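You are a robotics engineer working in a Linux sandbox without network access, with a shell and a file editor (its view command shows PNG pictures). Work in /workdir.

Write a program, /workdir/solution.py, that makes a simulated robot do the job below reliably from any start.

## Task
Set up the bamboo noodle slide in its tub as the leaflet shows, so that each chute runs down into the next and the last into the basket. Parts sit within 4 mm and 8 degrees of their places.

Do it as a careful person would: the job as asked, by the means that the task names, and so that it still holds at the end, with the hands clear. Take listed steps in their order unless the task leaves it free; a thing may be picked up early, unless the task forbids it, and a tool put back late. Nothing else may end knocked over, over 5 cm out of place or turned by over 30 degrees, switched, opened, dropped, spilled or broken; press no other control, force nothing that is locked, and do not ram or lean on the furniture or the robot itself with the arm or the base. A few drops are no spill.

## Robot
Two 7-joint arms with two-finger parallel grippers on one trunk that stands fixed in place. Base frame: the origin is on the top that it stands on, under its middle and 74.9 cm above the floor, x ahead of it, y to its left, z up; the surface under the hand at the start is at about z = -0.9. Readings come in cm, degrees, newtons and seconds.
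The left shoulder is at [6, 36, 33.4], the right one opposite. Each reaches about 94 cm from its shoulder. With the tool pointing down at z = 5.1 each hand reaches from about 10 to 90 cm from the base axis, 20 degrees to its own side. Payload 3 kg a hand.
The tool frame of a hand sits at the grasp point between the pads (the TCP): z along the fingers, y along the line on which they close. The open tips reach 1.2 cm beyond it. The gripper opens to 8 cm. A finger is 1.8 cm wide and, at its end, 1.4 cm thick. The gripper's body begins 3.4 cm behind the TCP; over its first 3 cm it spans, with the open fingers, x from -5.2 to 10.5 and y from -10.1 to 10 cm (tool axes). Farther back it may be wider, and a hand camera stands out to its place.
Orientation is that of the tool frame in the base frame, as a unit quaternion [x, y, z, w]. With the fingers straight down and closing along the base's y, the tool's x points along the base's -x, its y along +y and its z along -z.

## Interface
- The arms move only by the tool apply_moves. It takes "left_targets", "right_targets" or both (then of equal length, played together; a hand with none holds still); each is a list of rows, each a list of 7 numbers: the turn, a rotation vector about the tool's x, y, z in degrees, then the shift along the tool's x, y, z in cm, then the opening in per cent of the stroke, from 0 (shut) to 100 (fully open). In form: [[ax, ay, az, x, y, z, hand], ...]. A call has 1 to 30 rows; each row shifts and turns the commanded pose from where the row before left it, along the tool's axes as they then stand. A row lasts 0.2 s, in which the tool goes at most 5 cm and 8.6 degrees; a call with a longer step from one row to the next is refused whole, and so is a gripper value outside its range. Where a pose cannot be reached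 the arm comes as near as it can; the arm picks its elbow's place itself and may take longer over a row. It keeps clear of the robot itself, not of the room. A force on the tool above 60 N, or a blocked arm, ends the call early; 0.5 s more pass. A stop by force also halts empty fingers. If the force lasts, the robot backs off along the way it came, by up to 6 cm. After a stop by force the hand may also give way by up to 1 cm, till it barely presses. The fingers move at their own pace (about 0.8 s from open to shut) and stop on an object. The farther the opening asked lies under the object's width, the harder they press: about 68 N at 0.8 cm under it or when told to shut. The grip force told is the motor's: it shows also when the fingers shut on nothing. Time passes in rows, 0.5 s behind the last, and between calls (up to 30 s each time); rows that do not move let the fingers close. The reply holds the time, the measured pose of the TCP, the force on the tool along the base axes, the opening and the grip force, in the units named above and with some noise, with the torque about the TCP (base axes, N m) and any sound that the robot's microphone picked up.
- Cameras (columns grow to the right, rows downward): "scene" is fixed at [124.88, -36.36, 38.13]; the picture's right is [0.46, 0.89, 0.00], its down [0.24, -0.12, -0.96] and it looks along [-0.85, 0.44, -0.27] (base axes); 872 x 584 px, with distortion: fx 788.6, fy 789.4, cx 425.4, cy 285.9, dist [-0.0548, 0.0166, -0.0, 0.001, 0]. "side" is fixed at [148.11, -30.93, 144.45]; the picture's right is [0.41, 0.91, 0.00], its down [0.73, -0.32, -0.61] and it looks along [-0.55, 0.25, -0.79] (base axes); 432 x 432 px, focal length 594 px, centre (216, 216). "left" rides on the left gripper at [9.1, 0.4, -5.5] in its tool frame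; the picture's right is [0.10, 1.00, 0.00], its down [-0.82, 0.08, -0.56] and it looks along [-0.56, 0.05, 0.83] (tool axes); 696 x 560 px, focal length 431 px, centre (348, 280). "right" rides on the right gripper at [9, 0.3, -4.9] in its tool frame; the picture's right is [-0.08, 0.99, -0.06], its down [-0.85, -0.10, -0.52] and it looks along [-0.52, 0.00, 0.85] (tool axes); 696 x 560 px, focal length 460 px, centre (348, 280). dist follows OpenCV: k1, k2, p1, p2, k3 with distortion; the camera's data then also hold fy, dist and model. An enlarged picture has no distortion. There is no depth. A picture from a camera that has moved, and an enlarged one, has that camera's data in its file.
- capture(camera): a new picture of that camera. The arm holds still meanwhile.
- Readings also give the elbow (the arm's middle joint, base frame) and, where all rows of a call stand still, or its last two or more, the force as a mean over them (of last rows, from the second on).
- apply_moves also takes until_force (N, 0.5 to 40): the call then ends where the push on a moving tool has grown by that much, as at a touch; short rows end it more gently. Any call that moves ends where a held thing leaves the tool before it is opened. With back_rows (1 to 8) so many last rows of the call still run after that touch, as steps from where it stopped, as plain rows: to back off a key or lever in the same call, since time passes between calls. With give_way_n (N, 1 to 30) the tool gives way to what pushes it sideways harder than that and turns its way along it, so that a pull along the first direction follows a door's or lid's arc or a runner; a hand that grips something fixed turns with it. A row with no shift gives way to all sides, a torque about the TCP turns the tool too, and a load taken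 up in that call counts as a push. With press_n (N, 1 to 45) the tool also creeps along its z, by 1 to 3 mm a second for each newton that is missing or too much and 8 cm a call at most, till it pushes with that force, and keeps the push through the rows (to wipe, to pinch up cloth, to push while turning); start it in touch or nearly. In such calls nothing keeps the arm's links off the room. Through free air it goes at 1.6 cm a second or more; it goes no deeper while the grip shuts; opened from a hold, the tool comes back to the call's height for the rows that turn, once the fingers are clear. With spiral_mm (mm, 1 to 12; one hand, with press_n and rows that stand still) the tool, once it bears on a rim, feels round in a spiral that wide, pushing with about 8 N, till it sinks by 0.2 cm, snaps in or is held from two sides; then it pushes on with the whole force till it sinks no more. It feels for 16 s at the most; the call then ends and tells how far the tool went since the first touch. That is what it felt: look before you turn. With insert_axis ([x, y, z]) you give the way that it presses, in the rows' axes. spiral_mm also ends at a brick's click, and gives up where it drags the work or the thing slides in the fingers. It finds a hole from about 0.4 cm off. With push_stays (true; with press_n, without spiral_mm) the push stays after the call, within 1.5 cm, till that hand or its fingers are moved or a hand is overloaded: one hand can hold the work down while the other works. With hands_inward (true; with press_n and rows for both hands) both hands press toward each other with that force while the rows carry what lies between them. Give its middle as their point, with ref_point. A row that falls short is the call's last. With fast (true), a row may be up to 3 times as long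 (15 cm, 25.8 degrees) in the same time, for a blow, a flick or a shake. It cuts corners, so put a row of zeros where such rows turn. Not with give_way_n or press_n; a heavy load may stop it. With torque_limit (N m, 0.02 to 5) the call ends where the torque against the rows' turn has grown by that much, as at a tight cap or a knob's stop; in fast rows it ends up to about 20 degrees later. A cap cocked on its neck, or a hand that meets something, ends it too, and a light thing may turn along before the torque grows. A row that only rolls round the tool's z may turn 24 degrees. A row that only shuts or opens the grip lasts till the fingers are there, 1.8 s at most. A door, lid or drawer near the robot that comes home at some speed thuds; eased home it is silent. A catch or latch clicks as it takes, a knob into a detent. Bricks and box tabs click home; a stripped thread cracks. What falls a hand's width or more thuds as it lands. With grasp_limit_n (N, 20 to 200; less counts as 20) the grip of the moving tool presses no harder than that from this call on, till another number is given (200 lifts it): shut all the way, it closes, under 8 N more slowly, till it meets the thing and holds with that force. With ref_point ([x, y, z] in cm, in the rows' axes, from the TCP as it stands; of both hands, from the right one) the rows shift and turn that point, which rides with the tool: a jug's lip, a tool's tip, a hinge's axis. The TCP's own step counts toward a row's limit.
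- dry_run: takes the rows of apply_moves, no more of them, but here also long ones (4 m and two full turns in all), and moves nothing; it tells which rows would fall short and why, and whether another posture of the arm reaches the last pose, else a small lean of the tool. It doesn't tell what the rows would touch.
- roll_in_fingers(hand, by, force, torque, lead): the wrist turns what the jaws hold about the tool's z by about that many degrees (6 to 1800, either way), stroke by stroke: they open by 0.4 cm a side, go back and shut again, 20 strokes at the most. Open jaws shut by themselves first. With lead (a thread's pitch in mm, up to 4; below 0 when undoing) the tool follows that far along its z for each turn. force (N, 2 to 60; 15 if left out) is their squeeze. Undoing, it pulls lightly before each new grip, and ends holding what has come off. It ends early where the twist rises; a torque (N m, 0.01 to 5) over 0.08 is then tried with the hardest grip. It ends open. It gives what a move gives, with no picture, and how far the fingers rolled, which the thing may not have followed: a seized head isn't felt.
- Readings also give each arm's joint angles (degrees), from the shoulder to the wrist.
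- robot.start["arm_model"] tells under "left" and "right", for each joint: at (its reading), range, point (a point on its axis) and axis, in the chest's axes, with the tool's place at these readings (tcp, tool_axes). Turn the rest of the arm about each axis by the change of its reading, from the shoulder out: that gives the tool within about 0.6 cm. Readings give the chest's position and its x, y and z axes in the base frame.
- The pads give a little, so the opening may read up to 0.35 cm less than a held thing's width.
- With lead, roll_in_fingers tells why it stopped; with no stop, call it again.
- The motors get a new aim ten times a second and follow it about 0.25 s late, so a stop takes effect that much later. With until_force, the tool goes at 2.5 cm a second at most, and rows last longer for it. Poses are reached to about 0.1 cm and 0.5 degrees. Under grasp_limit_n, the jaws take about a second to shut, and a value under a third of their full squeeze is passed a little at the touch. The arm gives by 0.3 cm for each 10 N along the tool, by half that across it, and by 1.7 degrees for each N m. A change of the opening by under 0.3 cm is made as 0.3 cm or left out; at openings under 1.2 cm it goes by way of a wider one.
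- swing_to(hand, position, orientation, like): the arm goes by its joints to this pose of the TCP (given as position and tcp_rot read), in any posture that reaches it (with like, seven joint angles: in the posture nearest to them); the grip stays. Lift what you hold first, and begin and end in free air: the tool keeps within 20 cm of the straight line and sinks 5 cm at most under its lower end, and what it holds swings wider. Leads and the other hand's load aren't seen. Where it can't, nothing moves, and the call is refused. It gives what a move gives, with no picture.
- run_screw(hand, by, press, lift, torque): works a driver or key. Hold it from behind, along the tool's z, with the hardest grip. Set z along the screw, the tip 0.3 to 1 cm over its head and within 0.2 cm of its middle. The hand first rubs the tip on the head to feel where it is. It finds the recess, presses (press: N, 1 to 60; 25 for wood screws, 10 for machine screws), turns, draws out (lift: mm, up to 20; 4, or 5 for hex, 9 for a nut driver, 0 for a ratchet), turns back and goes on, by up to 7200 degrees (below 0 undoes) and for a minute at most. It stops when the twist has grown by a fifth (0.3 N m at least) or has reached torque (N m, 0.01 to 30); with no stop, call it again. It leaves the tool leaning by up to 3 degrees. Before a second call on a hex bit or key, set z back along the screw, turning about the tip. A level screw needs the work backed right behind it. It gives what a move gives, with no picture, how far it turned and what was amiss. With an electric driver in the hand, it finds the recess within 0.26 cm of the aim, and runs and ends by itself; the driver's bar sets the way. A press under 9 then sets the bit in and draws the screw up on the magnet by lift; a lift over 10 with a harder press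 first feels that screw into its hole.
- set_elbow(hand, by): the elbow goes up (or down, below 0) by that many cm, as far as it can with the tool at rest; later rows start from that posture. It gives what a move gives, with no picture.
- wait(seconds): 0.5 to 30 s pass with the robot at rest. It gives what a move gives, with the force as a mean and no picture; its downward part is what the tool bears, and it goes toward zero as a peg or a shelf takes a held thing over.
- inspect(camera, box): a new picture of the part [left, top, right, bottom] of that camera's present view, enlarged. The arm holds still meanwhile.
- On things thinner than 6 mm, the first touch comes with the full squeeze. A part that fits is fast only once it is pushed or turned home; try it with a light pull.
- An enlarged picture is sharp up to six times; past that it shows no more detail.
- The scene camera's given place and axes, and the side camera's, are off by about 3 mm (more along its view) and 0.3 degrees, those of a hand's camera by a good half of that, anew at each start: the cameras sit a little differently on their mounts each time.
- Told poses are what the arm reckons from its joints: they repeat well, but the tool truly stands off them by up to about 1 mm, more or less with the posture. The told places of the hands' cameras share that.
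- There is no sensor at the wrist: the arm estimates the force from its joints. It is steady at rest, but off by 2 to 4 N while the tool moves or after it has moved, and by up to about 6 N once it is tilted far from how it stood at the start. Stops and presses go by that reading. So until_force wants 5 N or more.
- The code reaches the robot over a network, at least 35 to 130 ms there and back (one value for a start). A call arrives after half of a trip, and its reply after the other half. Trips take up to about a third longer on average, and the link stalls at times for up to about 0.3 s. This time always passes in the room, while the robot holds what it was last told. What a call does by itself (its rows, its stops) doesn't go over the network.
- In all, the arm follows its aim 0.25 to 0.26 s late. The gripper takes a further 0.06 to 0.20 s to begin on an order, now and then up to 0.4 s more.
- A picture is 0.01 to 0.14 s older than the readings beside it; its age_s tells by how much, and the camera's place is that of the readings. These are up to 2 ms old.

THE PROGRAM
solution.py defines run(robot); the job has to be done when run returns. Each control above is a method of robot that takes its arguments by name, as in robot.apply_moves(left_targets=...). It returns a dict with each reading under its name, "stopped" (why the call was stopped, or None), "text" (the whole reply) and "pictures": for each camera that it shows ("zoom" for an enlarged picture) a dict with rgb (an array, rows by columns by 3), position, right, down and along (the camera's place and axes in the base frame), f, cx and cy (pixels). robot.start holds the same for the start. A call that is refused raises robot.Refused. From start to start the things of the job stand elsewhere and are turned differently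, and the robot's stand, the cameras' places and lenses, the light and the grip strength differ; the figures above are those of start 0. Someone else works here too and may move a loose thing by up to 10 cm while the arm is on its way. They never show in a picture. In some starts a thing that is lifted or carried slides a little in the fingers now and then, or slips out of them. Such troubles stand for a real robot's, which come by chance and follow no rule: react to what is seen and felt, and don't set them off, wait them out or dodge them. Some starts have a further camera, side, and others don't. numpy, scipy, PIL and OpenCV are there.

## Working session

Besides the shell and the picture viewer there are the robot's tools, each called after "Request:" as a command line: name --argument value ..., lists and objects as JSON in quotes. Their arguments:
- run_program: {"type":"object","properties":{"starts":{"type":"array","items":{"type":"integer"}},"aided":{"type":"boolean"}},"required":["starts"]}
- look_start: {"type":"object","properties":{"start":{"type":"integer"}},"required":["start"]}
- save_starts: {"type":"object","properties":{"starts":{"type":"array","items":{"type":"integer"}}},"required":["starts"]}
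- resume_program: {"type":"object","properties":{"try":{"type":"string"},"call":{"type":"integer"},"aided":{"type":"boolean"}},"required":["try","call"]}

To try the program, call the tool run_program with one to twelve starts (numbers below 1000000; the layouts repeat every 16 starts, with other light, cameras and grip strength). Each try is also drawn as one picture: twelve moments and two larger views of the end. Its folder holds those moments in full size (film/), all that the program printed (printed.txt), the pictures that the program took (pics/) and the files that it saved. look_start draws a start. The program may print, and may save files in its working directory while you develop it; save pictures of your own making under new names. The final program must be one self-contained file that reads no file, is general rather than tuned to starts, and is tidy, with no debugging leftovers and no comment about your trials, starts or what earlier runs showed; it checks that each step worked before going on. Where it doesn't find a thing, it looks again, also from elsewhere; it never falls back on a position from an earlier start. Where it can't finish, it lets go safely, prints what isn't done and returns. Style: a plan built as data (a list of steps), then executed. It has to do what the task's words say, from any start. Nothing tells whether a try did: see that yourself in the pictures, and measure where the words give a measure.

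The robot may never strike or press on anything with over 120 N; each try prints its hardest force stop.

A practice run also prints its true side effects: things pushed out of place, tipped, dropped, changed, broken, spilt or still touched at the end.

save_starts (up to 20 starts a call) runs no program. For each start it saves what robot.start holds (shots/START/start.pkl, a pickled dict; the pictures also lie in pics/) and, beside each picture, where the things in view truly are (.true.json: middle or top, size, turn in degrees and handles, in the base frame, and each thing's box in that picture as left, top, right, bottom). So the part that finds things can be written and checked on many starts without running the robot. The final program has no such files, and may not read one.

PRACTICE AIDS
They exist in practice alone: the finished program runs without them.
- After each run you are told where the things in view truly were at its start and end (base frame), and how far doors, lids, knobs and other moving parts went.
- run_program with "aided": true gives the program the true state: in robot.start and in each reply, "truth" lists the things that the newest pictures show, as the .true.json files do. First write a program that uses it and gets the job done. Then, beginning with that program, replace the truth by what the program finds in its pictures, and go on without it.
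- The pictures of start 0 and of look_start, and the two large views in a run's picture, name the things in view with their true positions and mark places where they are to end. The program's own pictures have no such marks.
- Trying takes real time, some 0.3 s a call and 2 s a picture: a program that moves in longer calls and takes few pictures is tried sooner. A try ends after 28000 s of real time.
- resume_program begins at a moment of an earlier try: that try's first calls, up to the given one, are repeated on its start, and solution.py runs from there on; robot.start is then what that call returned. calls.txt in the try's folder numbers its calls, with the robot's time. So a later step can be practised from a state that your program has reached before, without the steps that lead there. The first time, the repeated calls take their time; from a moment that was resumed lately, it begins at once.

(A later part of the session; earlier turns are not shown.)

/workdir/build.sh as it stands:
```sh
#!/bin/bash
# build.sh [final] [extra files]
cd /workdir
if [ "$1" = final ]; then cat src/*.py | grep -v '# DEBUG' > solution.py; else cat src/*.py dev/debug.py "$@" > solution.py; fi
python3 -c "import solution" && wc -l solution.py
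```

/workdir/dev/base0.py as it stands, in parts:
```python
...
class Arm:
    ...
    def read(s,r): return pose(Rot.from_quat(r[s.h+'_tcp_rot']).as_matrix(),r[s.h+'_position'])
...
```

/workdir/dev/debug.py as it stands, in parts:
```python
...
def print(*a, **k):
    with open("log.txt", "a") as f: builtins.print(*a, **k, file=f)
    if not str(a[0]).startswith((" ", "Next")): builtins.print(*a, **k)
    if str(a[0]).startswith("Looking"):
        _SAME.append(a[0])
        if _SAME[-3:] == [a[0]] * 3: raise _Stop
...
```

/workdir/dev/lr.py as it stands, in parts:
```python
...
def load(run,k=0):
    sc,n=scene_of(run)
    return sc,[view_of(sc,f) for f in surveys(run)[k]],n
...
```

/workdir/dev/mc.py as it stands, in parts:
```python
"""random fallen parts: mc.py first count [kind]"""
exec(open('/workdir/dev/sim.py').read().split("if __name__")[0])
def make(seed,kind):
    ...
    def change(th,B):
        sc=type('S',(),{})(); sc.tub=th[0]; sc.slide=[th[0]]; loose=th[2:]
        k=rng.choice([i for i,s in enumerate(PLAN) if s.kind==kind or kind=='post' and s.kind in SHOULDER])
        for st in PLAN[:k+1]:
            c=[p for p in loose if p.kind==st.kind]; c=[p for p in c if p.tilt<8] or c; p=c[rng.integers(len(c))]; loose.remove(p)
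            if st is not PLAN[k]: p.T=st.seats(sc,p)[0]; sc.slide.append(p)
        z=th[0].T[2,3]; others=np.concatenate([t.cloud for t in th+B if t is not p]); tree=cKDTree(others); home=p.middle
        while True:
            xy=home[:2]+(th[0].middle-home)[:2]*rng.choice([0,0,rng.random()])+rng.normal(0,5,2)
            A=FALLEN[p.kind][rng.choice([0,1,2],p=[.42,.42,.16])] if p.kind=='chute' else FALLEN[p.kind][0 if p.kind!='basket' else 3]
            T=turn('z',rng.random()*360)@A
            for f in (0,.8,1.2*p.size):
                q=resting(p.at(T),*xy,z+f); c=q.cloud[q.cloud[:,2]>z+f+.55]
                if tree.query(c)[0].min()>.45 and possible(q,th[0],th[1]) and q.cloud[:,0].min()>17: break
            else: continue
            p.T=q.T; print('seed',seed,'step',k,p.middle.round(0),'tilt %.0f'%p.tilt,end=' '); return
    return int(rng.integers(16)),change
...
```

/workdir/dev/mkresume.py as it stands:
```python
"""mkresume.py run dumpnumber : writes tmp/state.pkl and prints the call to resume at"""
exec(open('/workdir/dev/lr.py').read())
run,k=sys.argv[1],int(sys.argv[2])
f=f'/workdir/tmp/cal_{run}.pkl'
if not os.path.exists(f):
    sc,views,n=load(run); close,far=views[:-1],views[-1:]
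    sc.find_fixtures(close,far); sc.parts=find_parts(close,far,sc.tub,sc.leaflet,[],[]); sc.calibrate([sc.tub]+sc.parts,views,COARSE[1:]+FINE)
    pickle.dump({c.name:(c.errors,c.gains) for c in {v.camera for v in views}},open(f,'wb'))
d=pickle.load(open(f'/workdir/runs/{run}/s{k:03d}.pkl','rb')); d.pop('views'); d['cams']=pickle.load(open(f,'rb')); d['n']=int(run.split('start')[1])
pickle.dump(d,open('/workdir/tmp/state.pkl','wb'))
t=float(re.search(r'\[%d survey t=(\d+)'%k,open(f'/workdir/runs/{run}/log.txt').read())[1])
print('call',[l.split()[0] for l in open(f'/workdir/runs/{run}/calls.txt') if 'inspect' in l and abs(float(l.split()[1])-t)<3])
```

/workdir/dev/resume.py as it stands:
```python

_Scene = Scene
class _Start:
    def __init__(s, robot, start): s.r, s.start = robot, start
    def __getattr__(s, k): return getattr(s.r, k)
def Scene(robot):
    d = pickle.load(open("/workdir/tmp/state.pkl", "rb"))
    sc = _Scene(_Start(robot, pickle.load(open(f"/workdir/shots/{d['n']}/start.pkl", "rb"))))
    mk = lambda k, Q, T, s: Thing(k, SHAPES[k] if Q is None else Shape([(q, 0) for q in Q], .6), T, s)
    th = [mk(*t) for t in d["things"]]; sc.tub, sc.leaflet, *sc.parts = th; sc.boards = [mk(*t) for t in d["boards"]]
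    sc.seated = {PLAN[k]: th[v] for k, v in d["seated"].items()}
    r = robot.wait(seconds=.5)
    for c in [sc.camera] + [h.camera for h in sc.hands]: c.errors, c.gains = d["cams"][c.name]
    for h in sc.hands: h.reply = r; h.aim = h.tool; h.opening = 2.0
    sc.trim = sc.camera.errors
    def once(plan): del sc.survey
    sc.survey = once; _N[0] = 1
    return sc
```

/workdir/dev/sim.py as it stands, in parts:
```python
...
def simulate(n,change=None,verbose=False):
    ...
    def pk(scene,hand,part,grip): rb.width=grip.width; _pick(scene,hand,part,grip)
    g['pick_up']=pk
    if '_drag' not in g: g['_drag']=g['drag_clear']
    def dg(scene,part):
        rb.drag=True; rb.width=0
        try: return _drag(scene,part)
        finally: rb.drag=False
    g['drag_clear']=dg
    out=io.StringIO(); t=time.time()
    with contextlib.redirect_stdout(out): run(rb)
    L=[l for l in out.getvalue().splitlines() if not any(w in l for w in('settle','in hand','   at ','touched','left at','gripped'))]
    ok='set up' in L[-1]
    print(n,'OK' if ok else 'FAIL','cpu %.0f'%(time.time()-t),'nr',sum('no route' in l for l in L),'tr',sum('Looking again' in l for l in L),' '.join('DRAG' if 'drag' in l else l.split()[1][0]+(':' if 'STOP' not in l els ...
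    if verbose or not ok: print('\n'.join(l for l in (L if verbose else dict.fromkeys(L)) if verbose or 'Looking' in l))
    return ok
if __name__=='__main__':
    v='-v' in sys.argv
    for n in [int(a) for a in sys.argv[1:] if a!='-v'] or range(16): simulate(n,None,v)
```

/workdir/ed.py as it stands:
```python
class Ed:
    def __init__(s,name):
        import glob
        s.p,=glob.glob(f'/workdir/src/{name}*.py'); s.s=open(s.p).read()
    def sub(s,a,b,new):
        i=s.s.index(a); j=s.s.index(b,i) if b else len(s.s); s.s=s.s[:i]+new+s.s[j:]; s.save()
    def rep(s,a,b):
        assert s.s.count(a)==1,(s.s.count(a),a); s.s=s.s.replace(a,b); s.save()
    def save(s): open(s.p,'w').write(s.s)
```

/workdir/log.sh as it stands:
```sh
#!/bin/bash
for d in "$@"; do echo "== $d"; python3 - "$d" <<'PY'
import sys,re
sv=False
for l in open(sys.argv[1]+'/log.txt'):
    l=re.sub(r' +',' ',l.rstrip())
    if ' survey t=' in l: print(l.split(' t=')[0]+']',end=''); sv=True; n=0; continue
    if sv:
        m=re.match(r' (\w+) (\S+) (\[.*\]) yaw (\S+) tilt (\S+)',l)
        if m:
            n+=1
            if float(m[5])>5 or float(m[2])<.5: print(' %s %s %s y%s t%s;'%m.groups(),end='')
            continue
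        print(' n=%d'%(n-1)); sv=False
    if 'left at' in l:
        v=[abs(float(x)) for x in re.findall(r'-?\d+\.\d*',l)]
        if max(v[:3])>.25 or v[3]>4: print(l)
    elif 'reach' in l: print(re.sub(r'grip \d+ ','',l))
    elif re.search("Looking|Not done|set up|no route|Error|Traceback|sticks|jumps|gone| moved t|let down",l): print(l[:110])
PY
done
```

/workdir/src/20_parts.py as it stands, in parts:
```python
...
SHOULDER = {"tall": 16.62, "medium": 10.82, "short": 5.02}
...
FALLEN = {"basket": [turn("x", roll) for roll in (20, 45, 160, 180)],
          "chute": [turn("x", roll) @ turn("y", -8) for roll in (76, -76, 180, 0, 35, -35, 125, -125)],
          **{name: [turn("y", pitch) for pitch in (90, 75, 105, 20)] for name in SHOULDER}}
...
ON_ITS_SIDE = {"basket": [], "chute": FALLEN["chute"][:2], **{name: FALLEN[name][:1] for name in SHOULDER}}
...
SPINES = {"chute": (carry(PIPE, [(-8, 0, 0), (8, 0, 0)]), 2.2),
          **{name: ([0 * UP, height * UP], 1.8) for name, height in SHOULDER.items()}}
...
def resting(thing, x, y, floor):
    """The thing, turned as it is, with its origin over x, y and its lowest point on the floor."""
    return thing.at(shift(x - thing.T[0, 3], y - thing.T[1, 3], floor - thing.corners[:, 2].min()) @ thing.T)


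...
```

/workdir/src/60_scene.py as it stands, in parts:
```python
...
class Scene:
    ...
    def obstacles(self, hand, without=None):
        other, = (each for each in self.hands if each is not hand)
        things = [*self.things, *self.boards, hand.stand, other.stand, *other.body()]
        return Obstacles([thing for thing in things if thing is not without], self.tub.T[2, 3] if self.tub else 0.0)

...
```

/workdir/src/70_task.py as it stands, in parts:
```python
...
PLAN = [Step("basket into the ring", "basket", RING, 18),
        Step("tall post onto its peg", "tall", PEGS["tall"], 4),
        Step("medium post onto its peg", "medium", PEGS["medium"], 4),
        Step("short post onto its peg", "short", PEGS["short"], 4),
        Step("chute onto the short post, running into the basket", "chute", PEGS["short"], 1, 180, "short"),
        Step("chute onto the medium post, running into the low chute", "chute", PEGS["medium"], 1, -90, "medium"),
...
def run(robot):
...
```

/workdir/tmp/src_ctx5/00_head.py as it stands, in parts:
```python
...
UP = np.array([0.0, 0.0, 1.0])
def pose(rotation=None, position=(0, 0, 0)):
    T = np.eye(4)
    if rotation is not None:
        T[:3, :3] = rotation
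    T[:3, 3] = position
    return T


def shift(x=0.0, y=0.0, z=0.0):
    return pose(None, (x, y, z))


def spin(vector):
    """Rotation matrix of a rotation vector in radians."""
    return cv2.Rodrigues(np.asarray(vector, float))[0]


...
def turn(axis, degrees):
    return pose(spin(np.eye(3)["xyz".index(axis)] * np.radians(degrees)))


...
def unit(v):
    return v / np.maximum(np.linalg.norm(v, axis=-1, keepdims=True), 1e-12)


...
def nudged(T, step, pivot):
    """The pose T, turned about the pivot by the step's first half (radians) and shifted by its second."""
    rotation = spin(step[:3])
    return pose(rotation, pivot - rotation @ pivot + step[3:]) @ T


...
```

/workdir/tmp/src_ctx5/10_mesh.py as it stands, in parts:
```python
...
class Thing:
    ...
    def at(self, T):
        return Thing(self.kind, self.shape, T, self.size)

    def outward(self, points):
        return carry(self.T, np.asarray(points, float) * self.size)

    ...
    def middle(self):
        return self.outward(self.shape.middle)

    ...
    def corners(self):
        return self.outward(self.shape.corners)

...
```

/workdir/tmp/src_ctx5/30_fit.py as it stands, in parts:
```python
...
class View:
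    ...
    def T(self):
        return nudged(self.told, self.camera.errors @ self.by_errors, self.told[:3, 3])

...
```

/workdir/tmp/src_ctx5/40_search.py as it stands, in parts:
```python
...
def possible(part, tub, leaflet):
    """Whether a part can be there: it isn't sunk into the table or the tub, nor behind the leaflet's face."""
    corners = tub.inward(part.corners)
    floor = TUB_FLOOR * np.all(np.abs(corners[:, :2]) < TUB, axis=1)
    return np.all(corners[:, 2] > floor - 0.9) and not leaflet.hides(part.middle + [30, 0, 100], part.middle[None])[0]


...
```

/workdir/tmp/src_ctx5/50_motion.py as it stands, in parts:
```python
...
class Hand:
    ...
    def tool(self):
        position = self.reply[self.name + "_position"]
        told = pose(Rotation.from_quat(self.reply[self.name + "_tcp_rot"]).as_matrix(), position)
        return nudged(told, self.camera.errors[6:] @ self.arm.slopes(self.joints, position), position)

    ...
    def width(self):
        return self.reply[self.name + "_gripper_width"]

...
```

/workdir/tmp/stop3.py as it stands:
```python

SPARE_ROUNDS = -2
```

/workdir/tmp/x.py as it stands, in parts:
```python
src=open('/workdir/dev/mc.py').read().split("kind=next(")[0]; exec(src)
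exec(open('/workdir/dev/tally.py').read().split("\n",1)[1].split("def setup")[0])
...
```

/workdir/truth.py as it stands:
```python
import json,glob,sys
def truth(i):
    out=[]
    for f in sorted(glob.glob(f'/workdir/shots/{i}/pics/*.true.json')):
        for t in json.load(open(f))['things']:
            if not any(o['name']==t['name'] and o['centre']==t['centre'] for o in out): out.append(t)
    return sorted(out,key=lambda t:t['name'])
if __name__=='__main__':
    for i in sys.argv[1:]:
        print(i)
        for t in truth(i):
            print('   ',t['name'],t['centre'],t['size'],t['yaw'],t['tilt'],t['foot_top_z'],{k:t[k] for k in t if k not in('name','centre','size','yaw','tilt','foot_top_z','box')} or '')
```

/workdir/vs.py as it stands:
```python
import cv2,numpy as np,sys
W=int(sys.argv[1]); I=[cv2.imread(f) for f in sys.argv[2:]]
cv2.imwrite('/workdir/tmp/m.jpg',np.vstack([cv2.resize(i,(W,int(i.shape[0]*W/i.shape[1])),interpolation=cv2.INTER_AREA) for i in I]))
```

```bash
cd /workdir && cat src/30_fit.py
```

```text
# ---------------------------------------------------------------- pictures and edge fitting

def camera_pose(picture):
    u, _, vt = np.linalg.svd(np.array([picture["right"], picture["down"], picture["along"]]).T)
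    return pose(u @ vt, picture["position"])


class Camera:
    """What is learnt about a camera: how far it is off its told pose, and the gains that make white white."""

    # The usual errors: the turn (radians) and the shift of its mount, and the turns of the joints that carry it.
    SPREAD = np.array([0.004] * 3 + [0.22] * 3 + [0.0025] * 7)

    def __init__(self, name):
        self.name, self.errors, self.gains = name, np.zeros(13), np.ones(3, np.float32)


class View:
    """One picture, with the things that block it and the way that each joint moves its camera."""

    def __init__(self, picture, camera, blinds=(), by_joints=np.zeros((7, 6))):
        self.camera, self.blinds, self.told = camera, list(blinds), camera_pose(picture)
        self.by_errors = np.r_[np.kron(np.eye(2), self.told[:3, :3].T), by_joints]
        self.f, self.centre = picture["f"], np.array([picture["cx"], picture["cy"]]) - 0.5
        self.rgb = cv2.GaussianBlur(np.asarray(picture["rgb"], np.float32), (0, 0), 0.8) * camera.gains
        self.extent = np.array(self.rgb.shape[1::-1])

    @property
    def T(self):
        return nudged(self.told, self.camera.errors @ self.by_errors, self.told[:3, 3])

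    def project(self, points):
        local = carry(inverse(self.T), points)
        depth = np.maximum(local[..., 2], 0.1)
        return local[..., :2] / depth[..., None] * self.f + self.centre, depth

    def framed(self, pixels, margin=3):
        return np.all((pixels >= margin) & (pixels <= self.extent - 1 - margin), -1)

    def sees(self, points, others=()):
        seen = self.framed(self.project(points)[0])
        for other in [*self.blinds, *others]:
            if seen.any():
                seen[seen] = ~other.hides(self.T[:3, 3], points[seen])
        return seen

    def colours(self, pixels):
        return cv2.remap(self.rgb, pixels.astype(np.float32), None, cv2.INTER_LINEAR, None, cv2.BORDER_REPLICATE)

    def skin(self, thing, others=()):
        """The colours that the picture shows on the thing, and the paints that are due there."""
        points, paints = thing.shape.skin(thing.inward(self.T[:3, 3]))
        points = thing.outward(points)
        seen = self.sees(points, others)
        u, v = self.project(points[seen])[0].round().astype(int).T
        return self.rgb[v, u], paints[seen]


def greenness(rgb):
    return np.log((rgb[..., 1] + 10) / (np.maximum(rgb[..., 0], rgb[..., 2]) + 10))


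def is_green(rgb):
    return np.clip((greenness(rgb) - 0.03) / 0.08, 0, 1)


CONTRAST = np.array([[0.33, 0.34, 0.33], [-1.6, 1.6, 0.0], [0.5, 0.5, -1.0]], np.float32).T
FAINT_EDGE = 0.022


class Trace:
    """The edges of a thing that a view should show, and the search for them in the picture."""

    def __init__(self, thing, view, others=()):
        self.thing, self.view = thing, view
        index, paints = thing.shape.outline(thing.inward(view.T[:3, 3]))
        seen = view.sees(thing.outward(thing.shape.edge_points[index]), others)
        self.index, paints = index[seen], paints[seen]
        self.share = seen.mean()
        self.dark = (paints[:, 0] == DARK) * 1.0 - (paints[:, 1] == DARK)
        self.green = ((paints[:, 0] == GREEN) * 1.0 - (paints[:, 1] == GREEN)) * (self.dark == 0)

    def search(self, reach):
        """Looks across each edge, up to reach cm away. Sets how far off it was found, and how clearly."""
        thing, view = self.thing, self.view
        self.points = thing.outward(thing.shape.edge_points[self.index])
        pixels, depth = view.project(self.points)
        ahead = view.project(self.points + 0.01 * thing.shape.edge_ways[self.index] @ thing.T[:3, :3].T)[0]
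        along = unit(ahead - pixels)
        left = np.c_[along[:, 1], -along[:, 0]]
        self.pixel = depth / view.f
        span = np.maximum(reach / self.pixel, 2.0)
        stride = np.maximum(span / 24, 0.7)
        half = int(np.ceil(np.max(span / stride))) + 2
        offsets = np.arange(-half, half + 1) * stride[:, None]
        line = pixels[:, None] + offsets[..., None] * left[:, None]
        spread = (np.clip(0.05 / self.pixel, 0.8, 3.0)[:, None] * along)[:, None]
        rgb = sum(view.colours(line + k * spread) for k in (-2, -1, 0, 1, 2)) / 5
        change = rgb[:, 2:] - rgb[:, :-2]
        level = ndimage.uniform_filter1d(rgb, 7, axis=1)[:, 1:-1] + 20
        strength = np.linalg.norm(change / level @ CONTRAST, axis=2)
        green = greenness(rgb)
        wrong = (self.dark[:, None] * change.sum(2) > 0) | (self.green[:, None] * (green[:, 2:] - green[:, :-2]) < 0)
        steep = np.linalg.norm(change @ CONTRAST, axis=2)
        before, here, after = steep[:, :-2], steep[:, 1:-1], steep[:, 2:]
        peak = (here >= before) & (here > after) & ~wrong[:, 1:-1] & view.framed(line[:, 2:-2], 1)
        found = offsets[:, 2:-2] + stride[:, None] * (after - before) / np.maximum(4 * here - 2 * (before + after), 1e-6)
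        clear = np.where(peak, strength[:, 1:-1] ** 2 / (strength[:, 1:-1] ** 2 + (2 * FAINT_EDGE) ** 2), 0)
        found = np.where(peak, found, 0)
        merit = clear * strength[:, 1:-1] ** 0.3 * np.exp(-(found / span[:, None]) ** 2)
        best = np.arange(len(pixels)), merit.argmax(1)
        self.off, self.clear, self.span = found[best] * self.pixel, clear[best], span * self.pixel
        slant = np.sum(left * (pixels - view.centre), 1) / view.f
        self.across = np.c_[left, -slant] @ view.T[:3, :3].T
        return self

    def weights(self, off):
        noise = 0.03 ** 2 + (0.5 * self.pixel) ** 2
        return self.clear / noise / (1 + (off / (0.35 * self.span)) ** 2) ** 2

    def by_pose(self, pivot):
        """How the edges move in the picture with a turn about the pivot and with a shift."""
        return np.c_[np.cross(self.points - pivot, self.across), self.across]

    def by_errors(self):
        """How they move with the errors of the camera."""
        return -self.by_pose(self.view.told[:3, 3]) @ self.view.by_errors.T

    def hits(self):
        self.search(0.12)
        return self.clear * np.exp(-self.off ** 2 / (0.07 ** 2 + self.pixel ** 2))


def traces(thing, views, others=()):
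    near = [view for view in views if view.framed(view.project(thing.cloud[::5])[0]).any()]
    others = [other for other in others if other is not thing]
    return [trace for trace in (Trace(thing, view, others) for view in near) if len(trace.index) >= 12]


def robust_step(found, slopes, stiffness, pull=0.0):
    """The least-squares step that lays the edges on those found, with little heed to strays."""
    step = np.zeros(len(stiffness))
    for soften in (3.0, 1.7, 1.0):
        normal, right = np.diag(stiffness), stiffness * pull
        for trace, slope in zip(found, slopes):
            weight = trace.weights((trace.off - slope @ step) / soften)
            normal, right = normal + slope.T @ (slope * weight[:, None]), right + slope.T @ (weight * trace.off)
        step = np.linalg.solve(normal, right)
    return step


TRUST = 30    # weight of what is known of the cameras, since neighbouring edge points err alike
COARSE = (0.9, 0.6, 0.4, 0.25, 0.15)
FINE = (0.3, 0.18, 0.1, 0.07)


def fit(things, views, others=(), reaches=FINE, cameras=(), rigid=True, resize=False):
    """Moves things onto their edges in the views, as one rigid group or each on its own. Only parts may tilt.

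    The errors of the given cameras, and with resize the size of the things, are fitted along with them.
    """
    groups = [things] if rigid else [[thing] for thing in things]
    others = [*things, *(other for other in others if other not in things)]
    stiffness = np.concatenate([*([3e3 if group[0].kind in KIT else 1e10] * 2 + [1e3] + [100] * 3 for group in groups),
                                [1e3 if resize else 1e14], *(TRUST / camera.SPREAD ** 2 for camera in cameras)])
    pull, count = np.zeros(len(stiffness)), 6 * len(groups)
    for reach in reaches:
        found = [trace for thing in things for trace in traces(thing, views, others)]
        for _ in range(2 if found else 0):
            pivots = [group[0].middle for group in groups]
            slopes = [np.column_stack([*(trace.by_pose(at) * (trace.thing in group) for group, at in zip(groups, pivots)),
                                       np.sum((trace.points - trace.thing.T[:3, 3]) * trace.across, 1),
                                       *(trace.by_errors() * (camera is trace.view.camera) for camera in cameras)])
                      for trace in (trace.search(reach) for trace in found)]
            step = robust_step(found, slopes, stiffness, pull)
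            pull[count + 1:] -= step[count + 1:]
            for group, pivot, change in zip(groups, pivots, step[:count].reshape(-1, 6)):
                for thing in group:
                    thing.T, thing.size = nudged(thing.T, change, pivot), thing.size * (1 + step[count])
            for camera, change in zip(cameras, step[count + 1:].reshape(-1, 13)):
                camera.errors = camera.errors + change


def judge(thing, views, others=()):
    """Sets and returns the thing's score: how well the views bear out its edges and its green, from 0 to 1."""
    found = traces(thing, views, others)
    thing.score = 0.0
    if found and max(trace.share for trace in found) > 0.2:
        colours, paints = map(np.concatenate, zip(*(trace.view.skin(thing, others) for trace in found)))
        green, plain = (is_green(colours[paints == paint]) for paint in (GREEN, PLAIN))
        few = 0.15 * len(paints) + 1
        missing, surplus = np.sum(1 - green) / (len(green) + few), plain.sum() / (len(plain) + few)
        due = 0.78 if thing.kind in SHOULDER else 1.0    # a post has edges that are too fine to show
        thing.score = np.concatenate([trace.hits() for trace in found]).mean() / due * (1 - missing) * (1 - surplus)
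    return thing.score


def best_fit(guesses, views, others=(), reaches=COARSE, **options):
    for guess in guesses:
        fit([guess], views, others, reaches, **options)
    return max(guesses, key=lambda guess: judge(guess, views, others))


def turn_to_tenon(post, views, others):
    """Turns a post about its axis till its square tenon matches the views."""
    def match(degrees):
        found = traces(Thing("tenon", TENON, top @ turn("z", degrees), post.size), views, others)
        return sum(np.sum(trace.hits() / (trace.pixel + 0.03)) for trace in found)

    others = [other for other in others if other is not post]
    top = post.T @ shift(z=SHOULDER[post.kind] * post.size)
    post.T = post.T @ turn("z", max(sorted(range(-45, 45, 5), key=abs), key=match))


def turn_to_wall(chute, views, others):
    """Turns a chute end for end if its end wall and its socket match the views better that way."""
    def match(guess):
        refit(guess, views, others)
        return sum(np.sum(trace.hits() - 0.4) for trace in traces(guess, views, others))

    chute.T = max(chute.at(chute.T), chute.at(chute.T @ PIPE @ turn("z", 180) @ inverse(PIPE)), key=match).T


def refit(part, views, others, guesses=(), tenon_shows=True):
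    """Fits a part anew that may have shifted a little, above all along its length. Returns its score."""
    others, before = [other for other in others if other is not part], part.T
    length = PIPE[:3, 0] if part.kind == "chute" else UP
    guesses = [part.at(T) for T in (*guesses, *(part.T @ shift(*length * by) for by in (0, -1.4, 1.4)))]
    part.T = best_fit([part.at(part.T), best_fit(guesses, views, others)], views, others, FINE).T
    if part.kind in SHOULDER and tenon_shows:
        turn_to_tenon(part, views, others)
        fit([part], views, others, FINE[2:])
    elif part.kind != "chute":
        part.T = twisted_like(part.T, before)
    return judge(part, views, others)


def balance_white(paper, views):
    """Sets the gains of each camera so that the paper looks white."""
    for camera in {view.camera for view in views}:
        own = [view for view in views if view.camera is camera]
        colours = np.concatenate([view.skin(paper)[0] for view in own]) + 1
        if len(colours) > 20:
            pale = colours[colours.min(1) >= np.median(colours.min(1))]
            gains = np.median(pale[:, 1:2] / pale, axis=0)
            camera.gains *= gains
            for view in own:
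                view.rgb *= gains
```

```bash
cd /workdir && export OMP_NUM_THREADS=1 OPENBLAS_NUM_THREADS=1 && python3 - <<'E'
from ed import Ed
e=Ed('20')
e.rep('''ON_ITS_SIDE = {"basket": [], "chute": FALLEN["chute"][:2], **{name: FALLEN[name][:1] for name in SHOULDER}}
''','')
e.sub('def resting(',None,'''def resting(thing, x, y, floor):
    """The thing, turned as it is, with its middle over x, y and its lowest point on the floor."""
    return thing.at(shift(*[x, y] - thing.middle[:2], floor - thing.corners[:, 2].min()) @ thing.T)


def righted(thing, tilt=0.0):
    """The thing, raised on the spot till only this tilt is left."""
    rotation = spin(unit(np.cross(thing.T[:3, 2], UP)) * np.radians(thing.tilt - tilt))
    raised = thing.at(pose(rotation @ thing.T[:3, :3], thing.T[:3, 3]))
    return resting(raised, *raised.middle[:2], thing.corners[:, 2].min())


def on_its_side(part):
    """The attitudes in which a part can be laid down. A post keeps its turn about its own axis."""
    return {"basket": [], "chute": FALLEN["chute"][:2]}.get(part.kind, [righted(part, 90).T])


''')
e=Ed('70')
e.rep("ON_ITS_SIDE[part.kind]","on_its_side(part)")
e.rep("[pose(), *ON_ITS_SIDE[hand.load.kind]]","[pose(), *on_its_side(hand.carried)]")
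e.sub('''        way = (goal - part.T)[:3, 3]
''','''            if all(hand.strain''','''        for _, hand, tool in starts[:40]:
            way = (goal - part.T)[:3, 3]
            way /= max(1, abs(way @ rolling) / 1.3, np.linalg.norm(way) * abs(tool[:3, 2] @ rolling) / 0.8)
            half_roll = rolling * (way @ rolling) / 2
            first, last = shift(*-half_roll) @ tool, shift(*way + half_roll) @ tool
''')
e.rep('''    obstacles, rolls = {hand: scene.obstacles(hand, part) for hand in scene.hands}, part.kind in SHOULDER
''','''    obstacles = {hand: scene.obstacles(hand, part) for hand in scene.hands}
''')
e.rep('''    goals = []
    for way in carry''','''    rolling, goals = np.cross(UP, along) * (part.kind in SHOULDER), []
    for way in carry''')
e.rep("if rolls or -0.55","if rolling.any() or -0.55")
e.rep('''A post may also roll, half as far as the fingers go, for a tip's width.
''','''A post may also roll, half as far as the fingers go; its strokes are
    kept so short that it stays under their tips, also if these lean.
''')
e=Ed('50')
e.rep("if why or distance > 0.8 or degrees > 3:","if why or distance > 1.2 or degrees > 3:")
e.rep('''by=15)
            self.aim = self.tool
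''','''by=15)
            if self.reply["stopped"]:
                self.aim = self.tool
''')
E
./log.sh runs/022_start72 | cut -c1-130 | tail -n +14; ./log.sh runs/022_start75 runs/022_start95 | cut -c1-130 | grep -B3 -A2 "not where"
```

```text
 reach right short [ 49.9 -39.5 3.7] cost 4.2 [-0. -0. 3.6] lean 1 open 5.8
 reach right chute [34. 27.3 3.6] cost 5.2 [-2. 0. 4.] lean 8 open 6.2
 reach left chute [54.8 34.2 3.6] cost 3.4 [ 2. -0. 3.5] lean 8 open 6.2
Looking again: TEST DROP in row 23.
 [35 survey] chute 0.70 [45.75 3.18 4.65] y16.1 t25.9; n=7
 reach left chute [54.6 5.6 8.7] cost 4.9 [-2. 0. 4.] lean 8 open 6.2 STOPOVER
 reach right chute [45.7 3.2 4.7] cost 11.7 [4.9 0. 3. ] lean 13 open 6.2
 reach right chute [45.2 29.2 3.6] cost 4.8 [-1. 0. 3.9] lean 8 open 6.2
 reach left chute [61.9 14. 2.8] cost 10.4 [-5. 0. 4.4] lean 22 open 6.2
 [49 moved t=1124 cpu=331] chute 0.12 [62.24 13.87 2.68] yaw -67.0 tilt 4.0
Looking again: the chute is no longer where it was.
 [50 survey] n=7
 reach left chute [66.2 8.9 2.8] cost 9.4 [-2. 1.9 4.2] lean 24 open 1.4
Looking again: the chute is not where it should be.
 [55 survey] [56 survey] n=6
Looking again: its part is out of sight or out of reach.
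 [57 survey] chute 0.74 [43.5 17.88 3.74] y52.3 t161.9; n=7
 reach right chute [43.5 17.9 3.7] cost 12.0 [ 0. -0.3 -0.2] lean 52 open 4.1 STOPOVER
 left at [ 0.27 0.32 -2.05] deg 29.2
 reach left chute [ 59.7 -20.4 2.6] cost 14.0 [-7.6 0. 5. ] lean 42 open 2.0 STOPOVER
 reach right chute [ 56.1 -28.2 3.6] cost 3.5 [-2. 0. 4.] lean 8 open 6.2
The slide is set up.
Looking again: stopped in row 4 (left hand): the held thing left the tool; the commanded pose is now the measu
 [41 survey] short 0.49 [56.07 10.18 4.11] y179.5 t0.6; n=7
 reach left chute [62.4 40.6 3.5] cost 4.6 [-0. 0. 3.7] lean 8 open 6.1
Looking again: the chute is not where it should be.
 [43 survey] short 0.49 [56.07 10.18 4.09] y179.5 t0.6; n=7
 reach left chute [58.3 35.3 3.5] cost 5.1 [-2. 0. 4.] lean 23 open 6.1
--
 [39 survey] chute 0.75 [55.16 28.02 2.95] y51.5 t24.2; n=7
 reach left chute [48.6 39.8 3.4] cost 3.5 [ 2. -0. 3.7] lean 8 open 6.4
 reach left chute [55.2 28. 2.9] cost 6.0 [-2. 0. 4.2] lean 34 open 6.4
Looking again: the chute is not where it should be.
 [45 survey] n=7
 reach left chute [55.8 27.4 2.9] cost 3.4 [ 2. -0. 3.7] lean 9 open 6.4
```

```bash
cd /workdir && awk '/\[51 close/,/\[55 survey/' runs/022_start72/log.txt | grep -v unmoved | cut -c1-130;  awk '/reach left chute \[55.2/,/\[45 survey/' runs/022_start95/log.txt | grep -v unmoved | cut -c1-130; python3 vs.py 1200 runs/022_start72/d053_close.jpg runs/022_start72/d054_close.jpg runs/022_start95/d044_close.jpg
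```

```text
      [51 close t=1250 cpu=358] chute 0.66 [66.18  8.86  2.82] yaw -67.1 tilt 1.7 | tub 0.87 [49.19  1.19  1.53] yaw 112.2 tilt 0.
      settle [-0.33 -0.17 -0.24]
      settle [-0.18 -0.03 -0.05]
      settle [-0.04 -0.02 -0.06]
   gripped 0.48 0.5 miss [0.1  0.04 0.17]
   carry strain 5.0 rows 53 top 43
      [52 close t=1275 cpu=362] chute 0.80 [43.12 -2.96 21.86] yaw 111.4 tilt 5.1 | tub 0.87 [49.27  1.21  1.6 ] yaw 112.2 tilt 0.
      in hand moved [-0.11 -0.03 -0.21] [-4.5 -1.1  3. ]
   at [-0.38 -0.16  2.16] deg 5.2
      settle [-0.08  0.03 -0.03]
      settle [-0.04  0.05 -0.02]
      settle [-0.05  0.05 -0.02]
   touched [-0.06 -0.05  0.03] [-1.0, -3.5, 0.8]
      [53 close t=1284 cpu=363] chute 0.85 [43.15 -2.88 19.71] yaw 112.3 tilt 0.3 | tub 0.87 [49.22  1.22  1.58] yaw 112.1 tilt 0.
      in hand moved [-0.01  0.03  0.04] [-0.  -0.1  0. ]
   at [-0.04 -0.04  0.02] deg 0.4
      [54 close t=1289 cpu=365] chute 0.22 [41.29  1.62 18.95] yaw 105.0 tilt 21.1 | tub 0.87 [49.25  1.22  1.59] yaw 112.2 tilt 0
Looking again: the chute is not where it should be.
      [55 survey t=1383 cpu=491] tub 0.87 [49.18  1.19  1.56] yaw 112.2 tilt 0.0
   reach left chute [55.2 28.   2.9] cost 6.0 grip 4 [-2.   0.   4.2] lean 34 open 6.4 
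      [44 close t=1050 cpu=296] chute 0.40 [56.2  26.97  3.11] yaw 50.5 tilt 38.6 | tub 0.86 [51.04  8.27  1.34] yaw 78.2 tilt 0.0
Looking again: the chute is not where it should be.
      [45 survey t=1136 cpu=326] tub 0.86 [50.96  8.32  1.33] yaw 78.3 tilt 0.0
```

View /workdir/tmp/m.jpg

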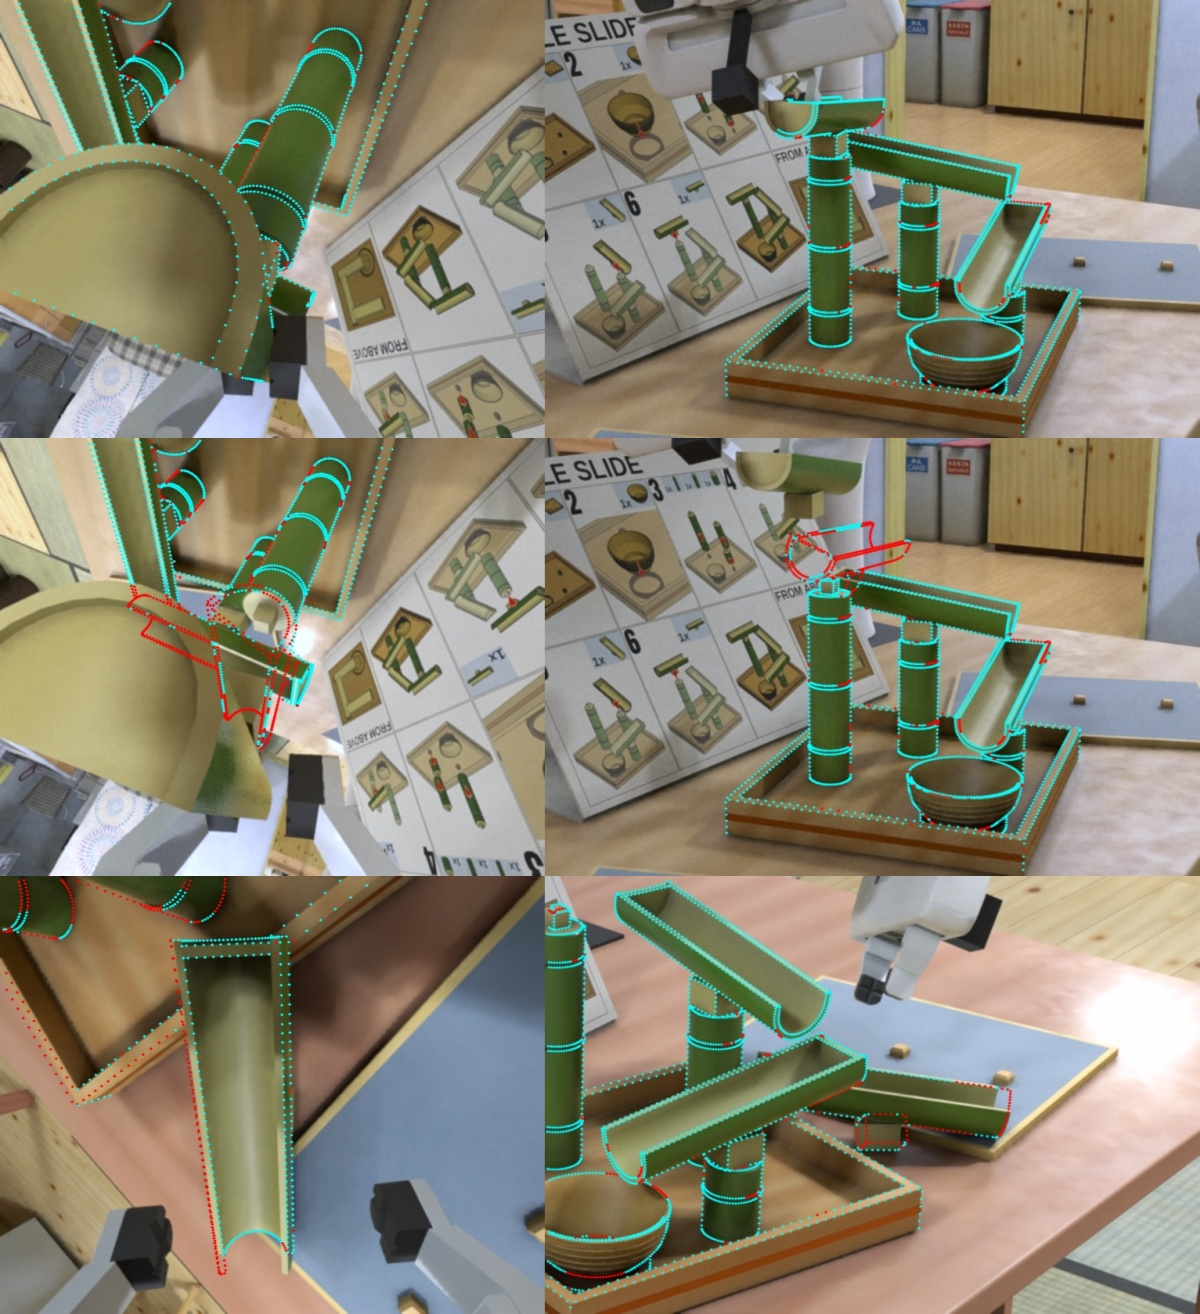

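```bash
cd /workdir && export OMP_NUM_THREADS=1 OPENBLAS_NUM_THREADS=1 && python3 dev/mkresume.py 022_start81 5 && ./build.sh dev/resume.py tmp/stop3.py
```

```text
call ['183']
1843 solution.py
```

Request:
resume_program --try "022_start81" --call 183

```text
start 81: the program ran to its end; ended at 658 s after 98 calls; force stops 0; side effects: none; picture: runs/025_start81/film.png
truly, at the start (base frame, cm): noodle tub middle [50.4, 5.3, 1.4], turned 72.0 degrees; catch basket middle [60.0, -26.8, 2.6], turned -63.0 degrees; short bamboo post middle [52.1, -30.8, 3.7], turned -127.0 degrees; bamboo chute middle [66.9, 31.5, 3.5], turned -123.0 degrees; medium bamboo post middle [45.7, -16.0, 6.5], turned 98.0 degrees; bamboo chute middle [60.4, 35.8, 3.5], turned -123.0 degrees; tall bamboo post middle [38.8, -25.1, 9.2], turned -90.0 degrees; bamboo chute middle [36.0, 32.6, 2.7], turned -4.0 degrees; bamboo post board middle [49.2, -23.3, 0.3], turned 69.0 degrees; chute board middle [60.3, 35.6, 0.7], turned 57.0 degrees
truly, at the end (base frame, cm): noodle tub middle [50.4, 5.3, 1.4], turned 72.0 degrees; catch basket middle [53.5, -3.3, 3.0], turned 55.0 degrees; short bamboo post middle [52.1, -30.8, 3.7], turned -127.0 degrees; bamboo chute middle [66.9, 31.5, 3.5], turned -123.0 degrees; medium bamboo post middle [45.7, -16.0, 6.5], turned 98.0 degrees; bamboo chute middle [60.4, 35.8, 3.5], turned -123.0 degrees; tall bamboo post middle [43.1, 6.2, 9.6], turned 161.0 degrees; bamboo chute middle [36.0, 32.6, 2.7], turned -4.0 degrees
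Not done: medium post onto its peg; short post onto its peg; chute onto the short post, running into the basket; chute onto the medium post, running into the low chute; chute onto the tall post, running into the middle chute
```

```bash
cd /workdir && export OMP_NUM_THREADS=1 OPENBLAS_NUM_THREADS=1 && d=$(ls -d runs/*_start81 | tail -1); echo $d; grep "reach\|dragged\|short by\|left at\|Looking" $d/log.txt | cut -c1-160; python3 dev/mkresume.py 022_start86 25
```

```text
runs/025_start81
   drag reach left [31.4 -9.2  1.6] cost 0 by [ 0.3 -3.3  0. ] lean 15
   dragged [-0.1 -3.1  0.1] (3.1125232053058585, 21.921359254129158)
   drag reach left [ 31.2 -12.3   1.6] cost 0 by [-0.7 -3.1  0. ] lean 15
   dragged [-0.9 -2.7 -0. ] (2.815219303492349, 17.425318883246106)
   reach left tall [ 30.  -14.9   1.6] cost 8.3 grip 65 [-0.2 -0.1  2.3] lean 20 open 5.8 STOPOVER
   left at [ 0.06  0.04 -0.09] deg 1.0
   drag reach left [ 42.1 -23.9   2.4] cost 0 by [ 4.2 -1.3  0. ] lean 0
   dragged [ 4.1 -1.2 -0. ] (4.272780546354984, 1.4823103125059316)
   reach right tall [ 46.1 -25.1   2.4] cost 8.7 grip 962 [-0.2 -0.1 14.6] lean 45 open 5.8 
   left at [-0.03  0.   -0.02] deg 0.1
call ['329']
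```

Request:
resume_program --try "022_start86" --call 329

```text
start 86: the program ran to its end; ended at 947 s after 141 calls; force stops 0; side effects: none; picture: runs/026_start86/film.png
truly, at the start (base frame, cm): noodle tub middle [49.6, 13.6, 0.8], turned 92.0 degrees; catch basket middle [65.0, -14.8, 2.0], turned 35.0 degrees; short bamboo post middle [45.5, -28.3, 3.1], turned -123.0 degrees; bamboo chute middle [60.4, 41.9, 2.8], turned 90.0 degrees; medium bamboo post middle [44.0, -12.7, 6.0], turned 141.0 degrees; bamboo chute middle [49.4, 41.8, 2.8], turned -93.0 degrees; tall bamboo post middle [50.6, -10.5, 8.9], turned 78.0 degrees; bamboo chute middle [22.6, 39.1, 2.1], turned 158.0 degrees; bamboo post board middle [55.2, -17.8, -0.4], turned 102.0 degrees; chute board middle [51.8, 42.4, -0.1], turned 88.0 degrees; noodle slide leaflet middle [19.4, 5.6, 12.4], turned 101.0 degrees
truly, at the end (base frame, cm): noodle tub middle [49.6, 13.6, 0.8], turned 91.0 degrees; catch basket middle [55.8, 6.1, 2.4], turned 176.0 degrees; short bamboo post middle [56.5, 15.8, 3.5], turned -178.0 degrees; bamboo chute middle [60.4, 41.9, 2.8], turned 90.0 degrees; medium bamboo post middle [47.3, 21.0, 6.4], turned -89.0 degrees; bamboo chute middle [49.4, 41.8, 2.8], turned -93.0 degrees; tall bamboo post middle [42.2, 11.9, 9.3], turned 91.0 degrees; bamboo chute middle [22.6, 39.1, 2.1], turned 158.0 degrees
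Not done: chute onto the short post, running into the basket; chute onto the medium post, running into the low chute; chute onto the tall post, running into the middle chute
```

```bash
cd /workdir && d=$(ls -d runs/*_start86 | tail -1); echo $d; grep "reach\|dragged\|short by\|left at\|Looking" $d/log.txt | cut -c1-160
```

```text
runs/026_start86
   drag reach right [46.7 -3.   1.1] cost 0 by [-2.9 -3.3  0. ] lean 0
   dragged [-2.8 -3.3 -0. ] (4.3617153958174795, 2.3752956305574893)
   reach right medium [43.8 -6.2  1.1] cost 7.2 grip 900 [-0.7 -0.1  5.2] lean 0 open 6.0 STOPOVER
   left at [-0.23 -0.24 -0.12] deg 3.2
   reach right medium [ 53.8 -18.2   1.8] cost 8.3 grip 862 [-0.2 -0.   9.5] lean 45 open 6.0 STOPOVER
   left at [-0.01 -0.04 -0.04] deg 1.7
   reach right medium [ 54.  -18.1   6.1] cost 3.6 grip 0 [0.  0.  9.6] lean 0 open 6.0 
   left at [-0.   -0.01  0.01] deg 0.3
   reach left short [ 45.5 -28.3   3.2] cost 4.4 grip 990 [-0.  -0.   3.8] lean 0 open 6.0 
   left at [ 0.03  0.01 -0.01] deg 0.1
```

```bash
cd /workdir && export OMP_NUM_THREADS=1 OPENBLAS_NUM_THREADS=1 && python3 - <<'E'
s=open('dev/mc.py').read()
s=s.replace('''            p.T=q.T; print''','''            if kind=='post':
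                q.T=q.T@turn('z',rng.random()*360)
                if '-roll' in sys.argv:
                    sg=rng.choice([-1,1]); free=lambda T:(lambda c:tree.query(c[c[:,2]>z+f+.55])[0].min()>.28)(q.at(T).cloud)
                    for it in range(150):
                        d=np.cross(UP,q.T[:3,2])*sg; ends=q.outward(SPINES[q.kind][0])
                        C=[shift(*d*.15)@q.T]+[nudged(q.T,np.r_[UP*w,0,0,0],e) for e in np.linspace(*ends,5) for w in(.012,-.012)]
                        C=[T for T in C if (q.at(T).middle-q.middle)@d>.005]; T=next((T for T in C if free(T)),None)
                        if T is None: break
                        q.T=T
                    else: continue
                    if f==.8 and tree.query(q.middle-UP*1.8)[0]>.6 or not possible(q,th[0],th[1]): continue
                    q.T=shift(*d*.15)@q.T
            p.T=q.T; print''')
open('dev/mc.py','w').write(s)
s=open('dev/sim.py').read()
s=s.replace('''    out=io.StringIO(); t=time.time()
    with contextlib.redirect_stdout(out): run(rb)''','''    out=io.StringIO(); t=time.time()
    if '_work' not in g: g['_work']=g['work_on']
    first=[]
    def wk(scene,step):
        first.append(PLAN.index(step))
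        if '-one' in sys.argv and first[-1]>first[0]: print('set up'); raise KeyboardInterrupt
        if out.getvalue().count('out of sight')>0: raise KeyboardInterrupt
        _work(scene,step)
    g['work_on']=wk
    with contextlib.redirect_stdout(out), contextlib.suppress(KeyboardInterrupt): run(rb)''')
open('dev/sim.py','w').write(s)
E
(timeout 570 python3 dev/mc.py 200 30 post -roll -one > tmp/a.txt 2>&1 &); timeout 570 python3 dev/mc.py 230 30 post -roll -one | cut -c1-120; cut -c1-120 tmp/a.txt
```

```text
seed 230 step 1 [ 46. -22.   3.] tilt 90 9 OK cpu 12 nr 0 tr 0 r~t10 r:t8
seed 231 step 2 [36.  5.  1.] tilt 90 3 OK cpu 20 nr 0 tr 0 r~m9 r~m9 l:m3
seed 232 step 2 [ 48. -36.   2.] tilt 90 10 OK cpu 14 nr 0 tr 0 r~m7 r:m9
seed 233 step 1 [ 44. -19.   3.] tilt 90 1 OK cpu 9 nr 0 tr 0 l~t11 r:t9
seed 234 step 3 [42.  6.  3.] tilt 90 7 OK cpu 69 nr 0 tr 0 DRAG r~s7 l~s7 l:s3
seed 235 step 2 [ 42. -41.   2.] tilt 90 10 OK cpu 1 nr 0 tr 0 r:m8
seed 236 step 3 [ 61. -39.   2.] tilt 90 8 OK cpu 4 nr 0 tr 0 r~s14 r:s4
seed 237 step 2 [53.  1.  2.] tilt 90 12 OK cpu 2 nr 0 tr 0 l:m13
seed 238 step 2 [ 42. -38.   2.] tilt 90 10 OK cpu 1 nr 0 tr 0 r:m12
seed 239 step 1 [ 42. -10.   2.] tilt 90 13 OK cpu 12 nr 0 tr 0 r~t14 r:t9
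seed 240 step 2 [48.  7.  3.] tilt 90 14 OK cpu 14 nr 0 tr 0 r~m12 r:m10
seed 241 step 1 [56. -5.  2.] tilt 90 7 OK cpu 12 nr 0 tr 0 r~t7 r:t8
seed 242 step 1 [ 47. -26.   3.] tilt 90 11 OK cpu 12 nr 0 tr 0 r~t6 r:t8
seed 243 step 2 [ 39. -23.   2.] tilt 90 14 OK cpu 14 nr 0 tr 0 r~m7 l:m9
seed 244 step 1 [ 41. -17.   2.] tilt 90 15 OK cpu 66 nr 0 tr 0 DRAG DRAG DRAG DRAG r:t9
seed 245 step 2 [ 55. -33.   2.] tilt 90 15 OK cpu 14 nr 0 tr 0 r~m6 l:m9
seed 246 step 1 [ 43. -24.   3.] tilt 90 11 OK cpu 1 nr 0 tr 0 r:t8
seed 247 step 3 [ 44. -26.   1.] tilt 90 4 OK cpu 7 nr 1 tr 0 l~s12 r~s13 l:s4
seed 248 step 2 [ 50. -36.   3.] tilt 90 8 OK cpu 16 nr 0 tr 0 r~m8 r:m9
seed 249 step 3 [45.  5.  3.] tilt 90 11 OK cpu 143 nr 0 tr 0 l~m3 l~t3 r~s11 l:t3 l:m3 r:s4
seed 250 step 1 [ 49. -14.   2.] tilt 90 6 OK cpu 10 nr 0 tr 0 r~t6 r:t8
seed 251 step 2 [ 39. -12.   2.] tilt 90 1 OK cpu 15 nr 0 tr 0 l~m7 l:m9
seed 252 step 2 [39. 14.  2.] tilt 90 13 OK cpu 21 nr 0 tr 0 r~m13 l:m11
seed 200 step 2 [46. -3.  2.] tilt 90 0 OK cpu 2 nr 0 tr 0 l:m12
seed 201 step 3 [46. 12.  2.] tilt 90 4 OK cpu 199 nr 0 tr 0 l~m3 l~t3 DRAG r~s12 l:t3 l:m3 l:s4
seed 202 step 2 [ 56. -17.   2.] tilt 90 2 OK cpu 13 nr 2 tr 0 r~m4 l:m9 l:m10 r~m9 r:m3
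seed 203 step 3 [35.  3.  1.] tilt 90 5 OK cpu 53 nr 0 tr 0 r~s7 r~s7 r:s4
seed 204 step 2 [ 45. -25.   3.] tilt 90 11 OK cpu 14 nr 0 tr 0 r~m5 l:m9
seed 205 step 3 [ 43. -31.   2.] tilt 90 8 OK cpu 5 nr 0 tr 0 r~s14 r:s4
seed 206 step 3 [52.  5.  3.] tilt 90 8 OK cpu 6 nr 0 tr 0 r~s10 r:s4
seed 207 step 1 [ 41. -15.   3.] tilt 90 1 OK cpu 10 nr 0 tr 0 l~t7 r:t10
seed 208 step 3 [ 67. -29.   2.] tilt 90 14 OK cpu 6 nr 0 tr 0 r~s9 r:s3
seed 209 step 1 [ 44. -11.   3.] tilt 90 11 OK cpu 2 nr 0 tr 0 r:t10
seed 210 step 3 [ 56. -25.   1.] tilt 90 4 OK cpu 5 nr 0 tr 0 r~s10 l:s4
seed 211 step 2 [ 41. -12.   2.] tilt 90 2 OK cpu 14 nr 0 tr 0 l~m6 r~m9 l:m3
seed 212 step 2 [48. -7.  2.] tilt 90 0 OK cpu 2 nr 0 tr 0 r:m11
seed 213 step 2 [ 49. -16.   2.] tilt 90 2 OK cpu 10 nr 0 tr 0 r~m4 l:m14
seed 214 step 1 [49. -9.  2.] tilt 90 0 OK cpu 15 nr 0 tr 0 l~t13 r:t9
seed 215 step 3 [48. -1.  2.] tilt 90 13 OK cpu 6 nr 0 tr 0 r~s11 l:s4
seed 216 step 3 [ 63. -34.   2.] tilt 90 15 OK cpu 4 nr 0 tr 0 r~s6 r:s4
seed 217 step 3 [56. 18.  3.] tilt 90 11 OK cpu 6 nr 0 tr 0 l~s13 r:s4
seed 218 step 3 [ 33. -41.   2.] tilt 90 9 OK cpu 7 nr 0 tr 0 r~s9 r:s4
seed 219 step 3 [ 41. -33.   2.] tilt 90 2 OK cpu 10 nr 0 tr 0 l~s10 l:s4
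seed 220 step 3 [44. 21.  2.] tilt 90 12 OK cpu 92 nr 0 tr 0 r~m3 l~s8 r:m3 l:s3
seed 221 step 2 [48. -8.  2.] tilt 90 5 OK cpu 2 nr 0 tr 0 l:m9
seed 222 step 2 [42. -9.  1.] tilt 90 6 OK cpu 11 nr 0 tr 0 r~m5 l:m11
seed 223 step 3 [ 39. -23.   1.] tilt 90 5 OK cpu 6 nr 0 tr 0 r~s10 r:s4
seed 224 step 2 [ 36. -13.   2.] tilt 90 13 OK cpu 19 nr 0 tr 0 r~m5 r~m8 r:m3
seed 225 step 2 [47. -3.  2.] tilt 90 13 OK cpu 1 nr 0 tr 0 l:m9
seed 226 step 3 [ 54. -40.   2.] tilt 90 14 OK cpu 5 nr 0 tr 0 r~s11 r:s3
```

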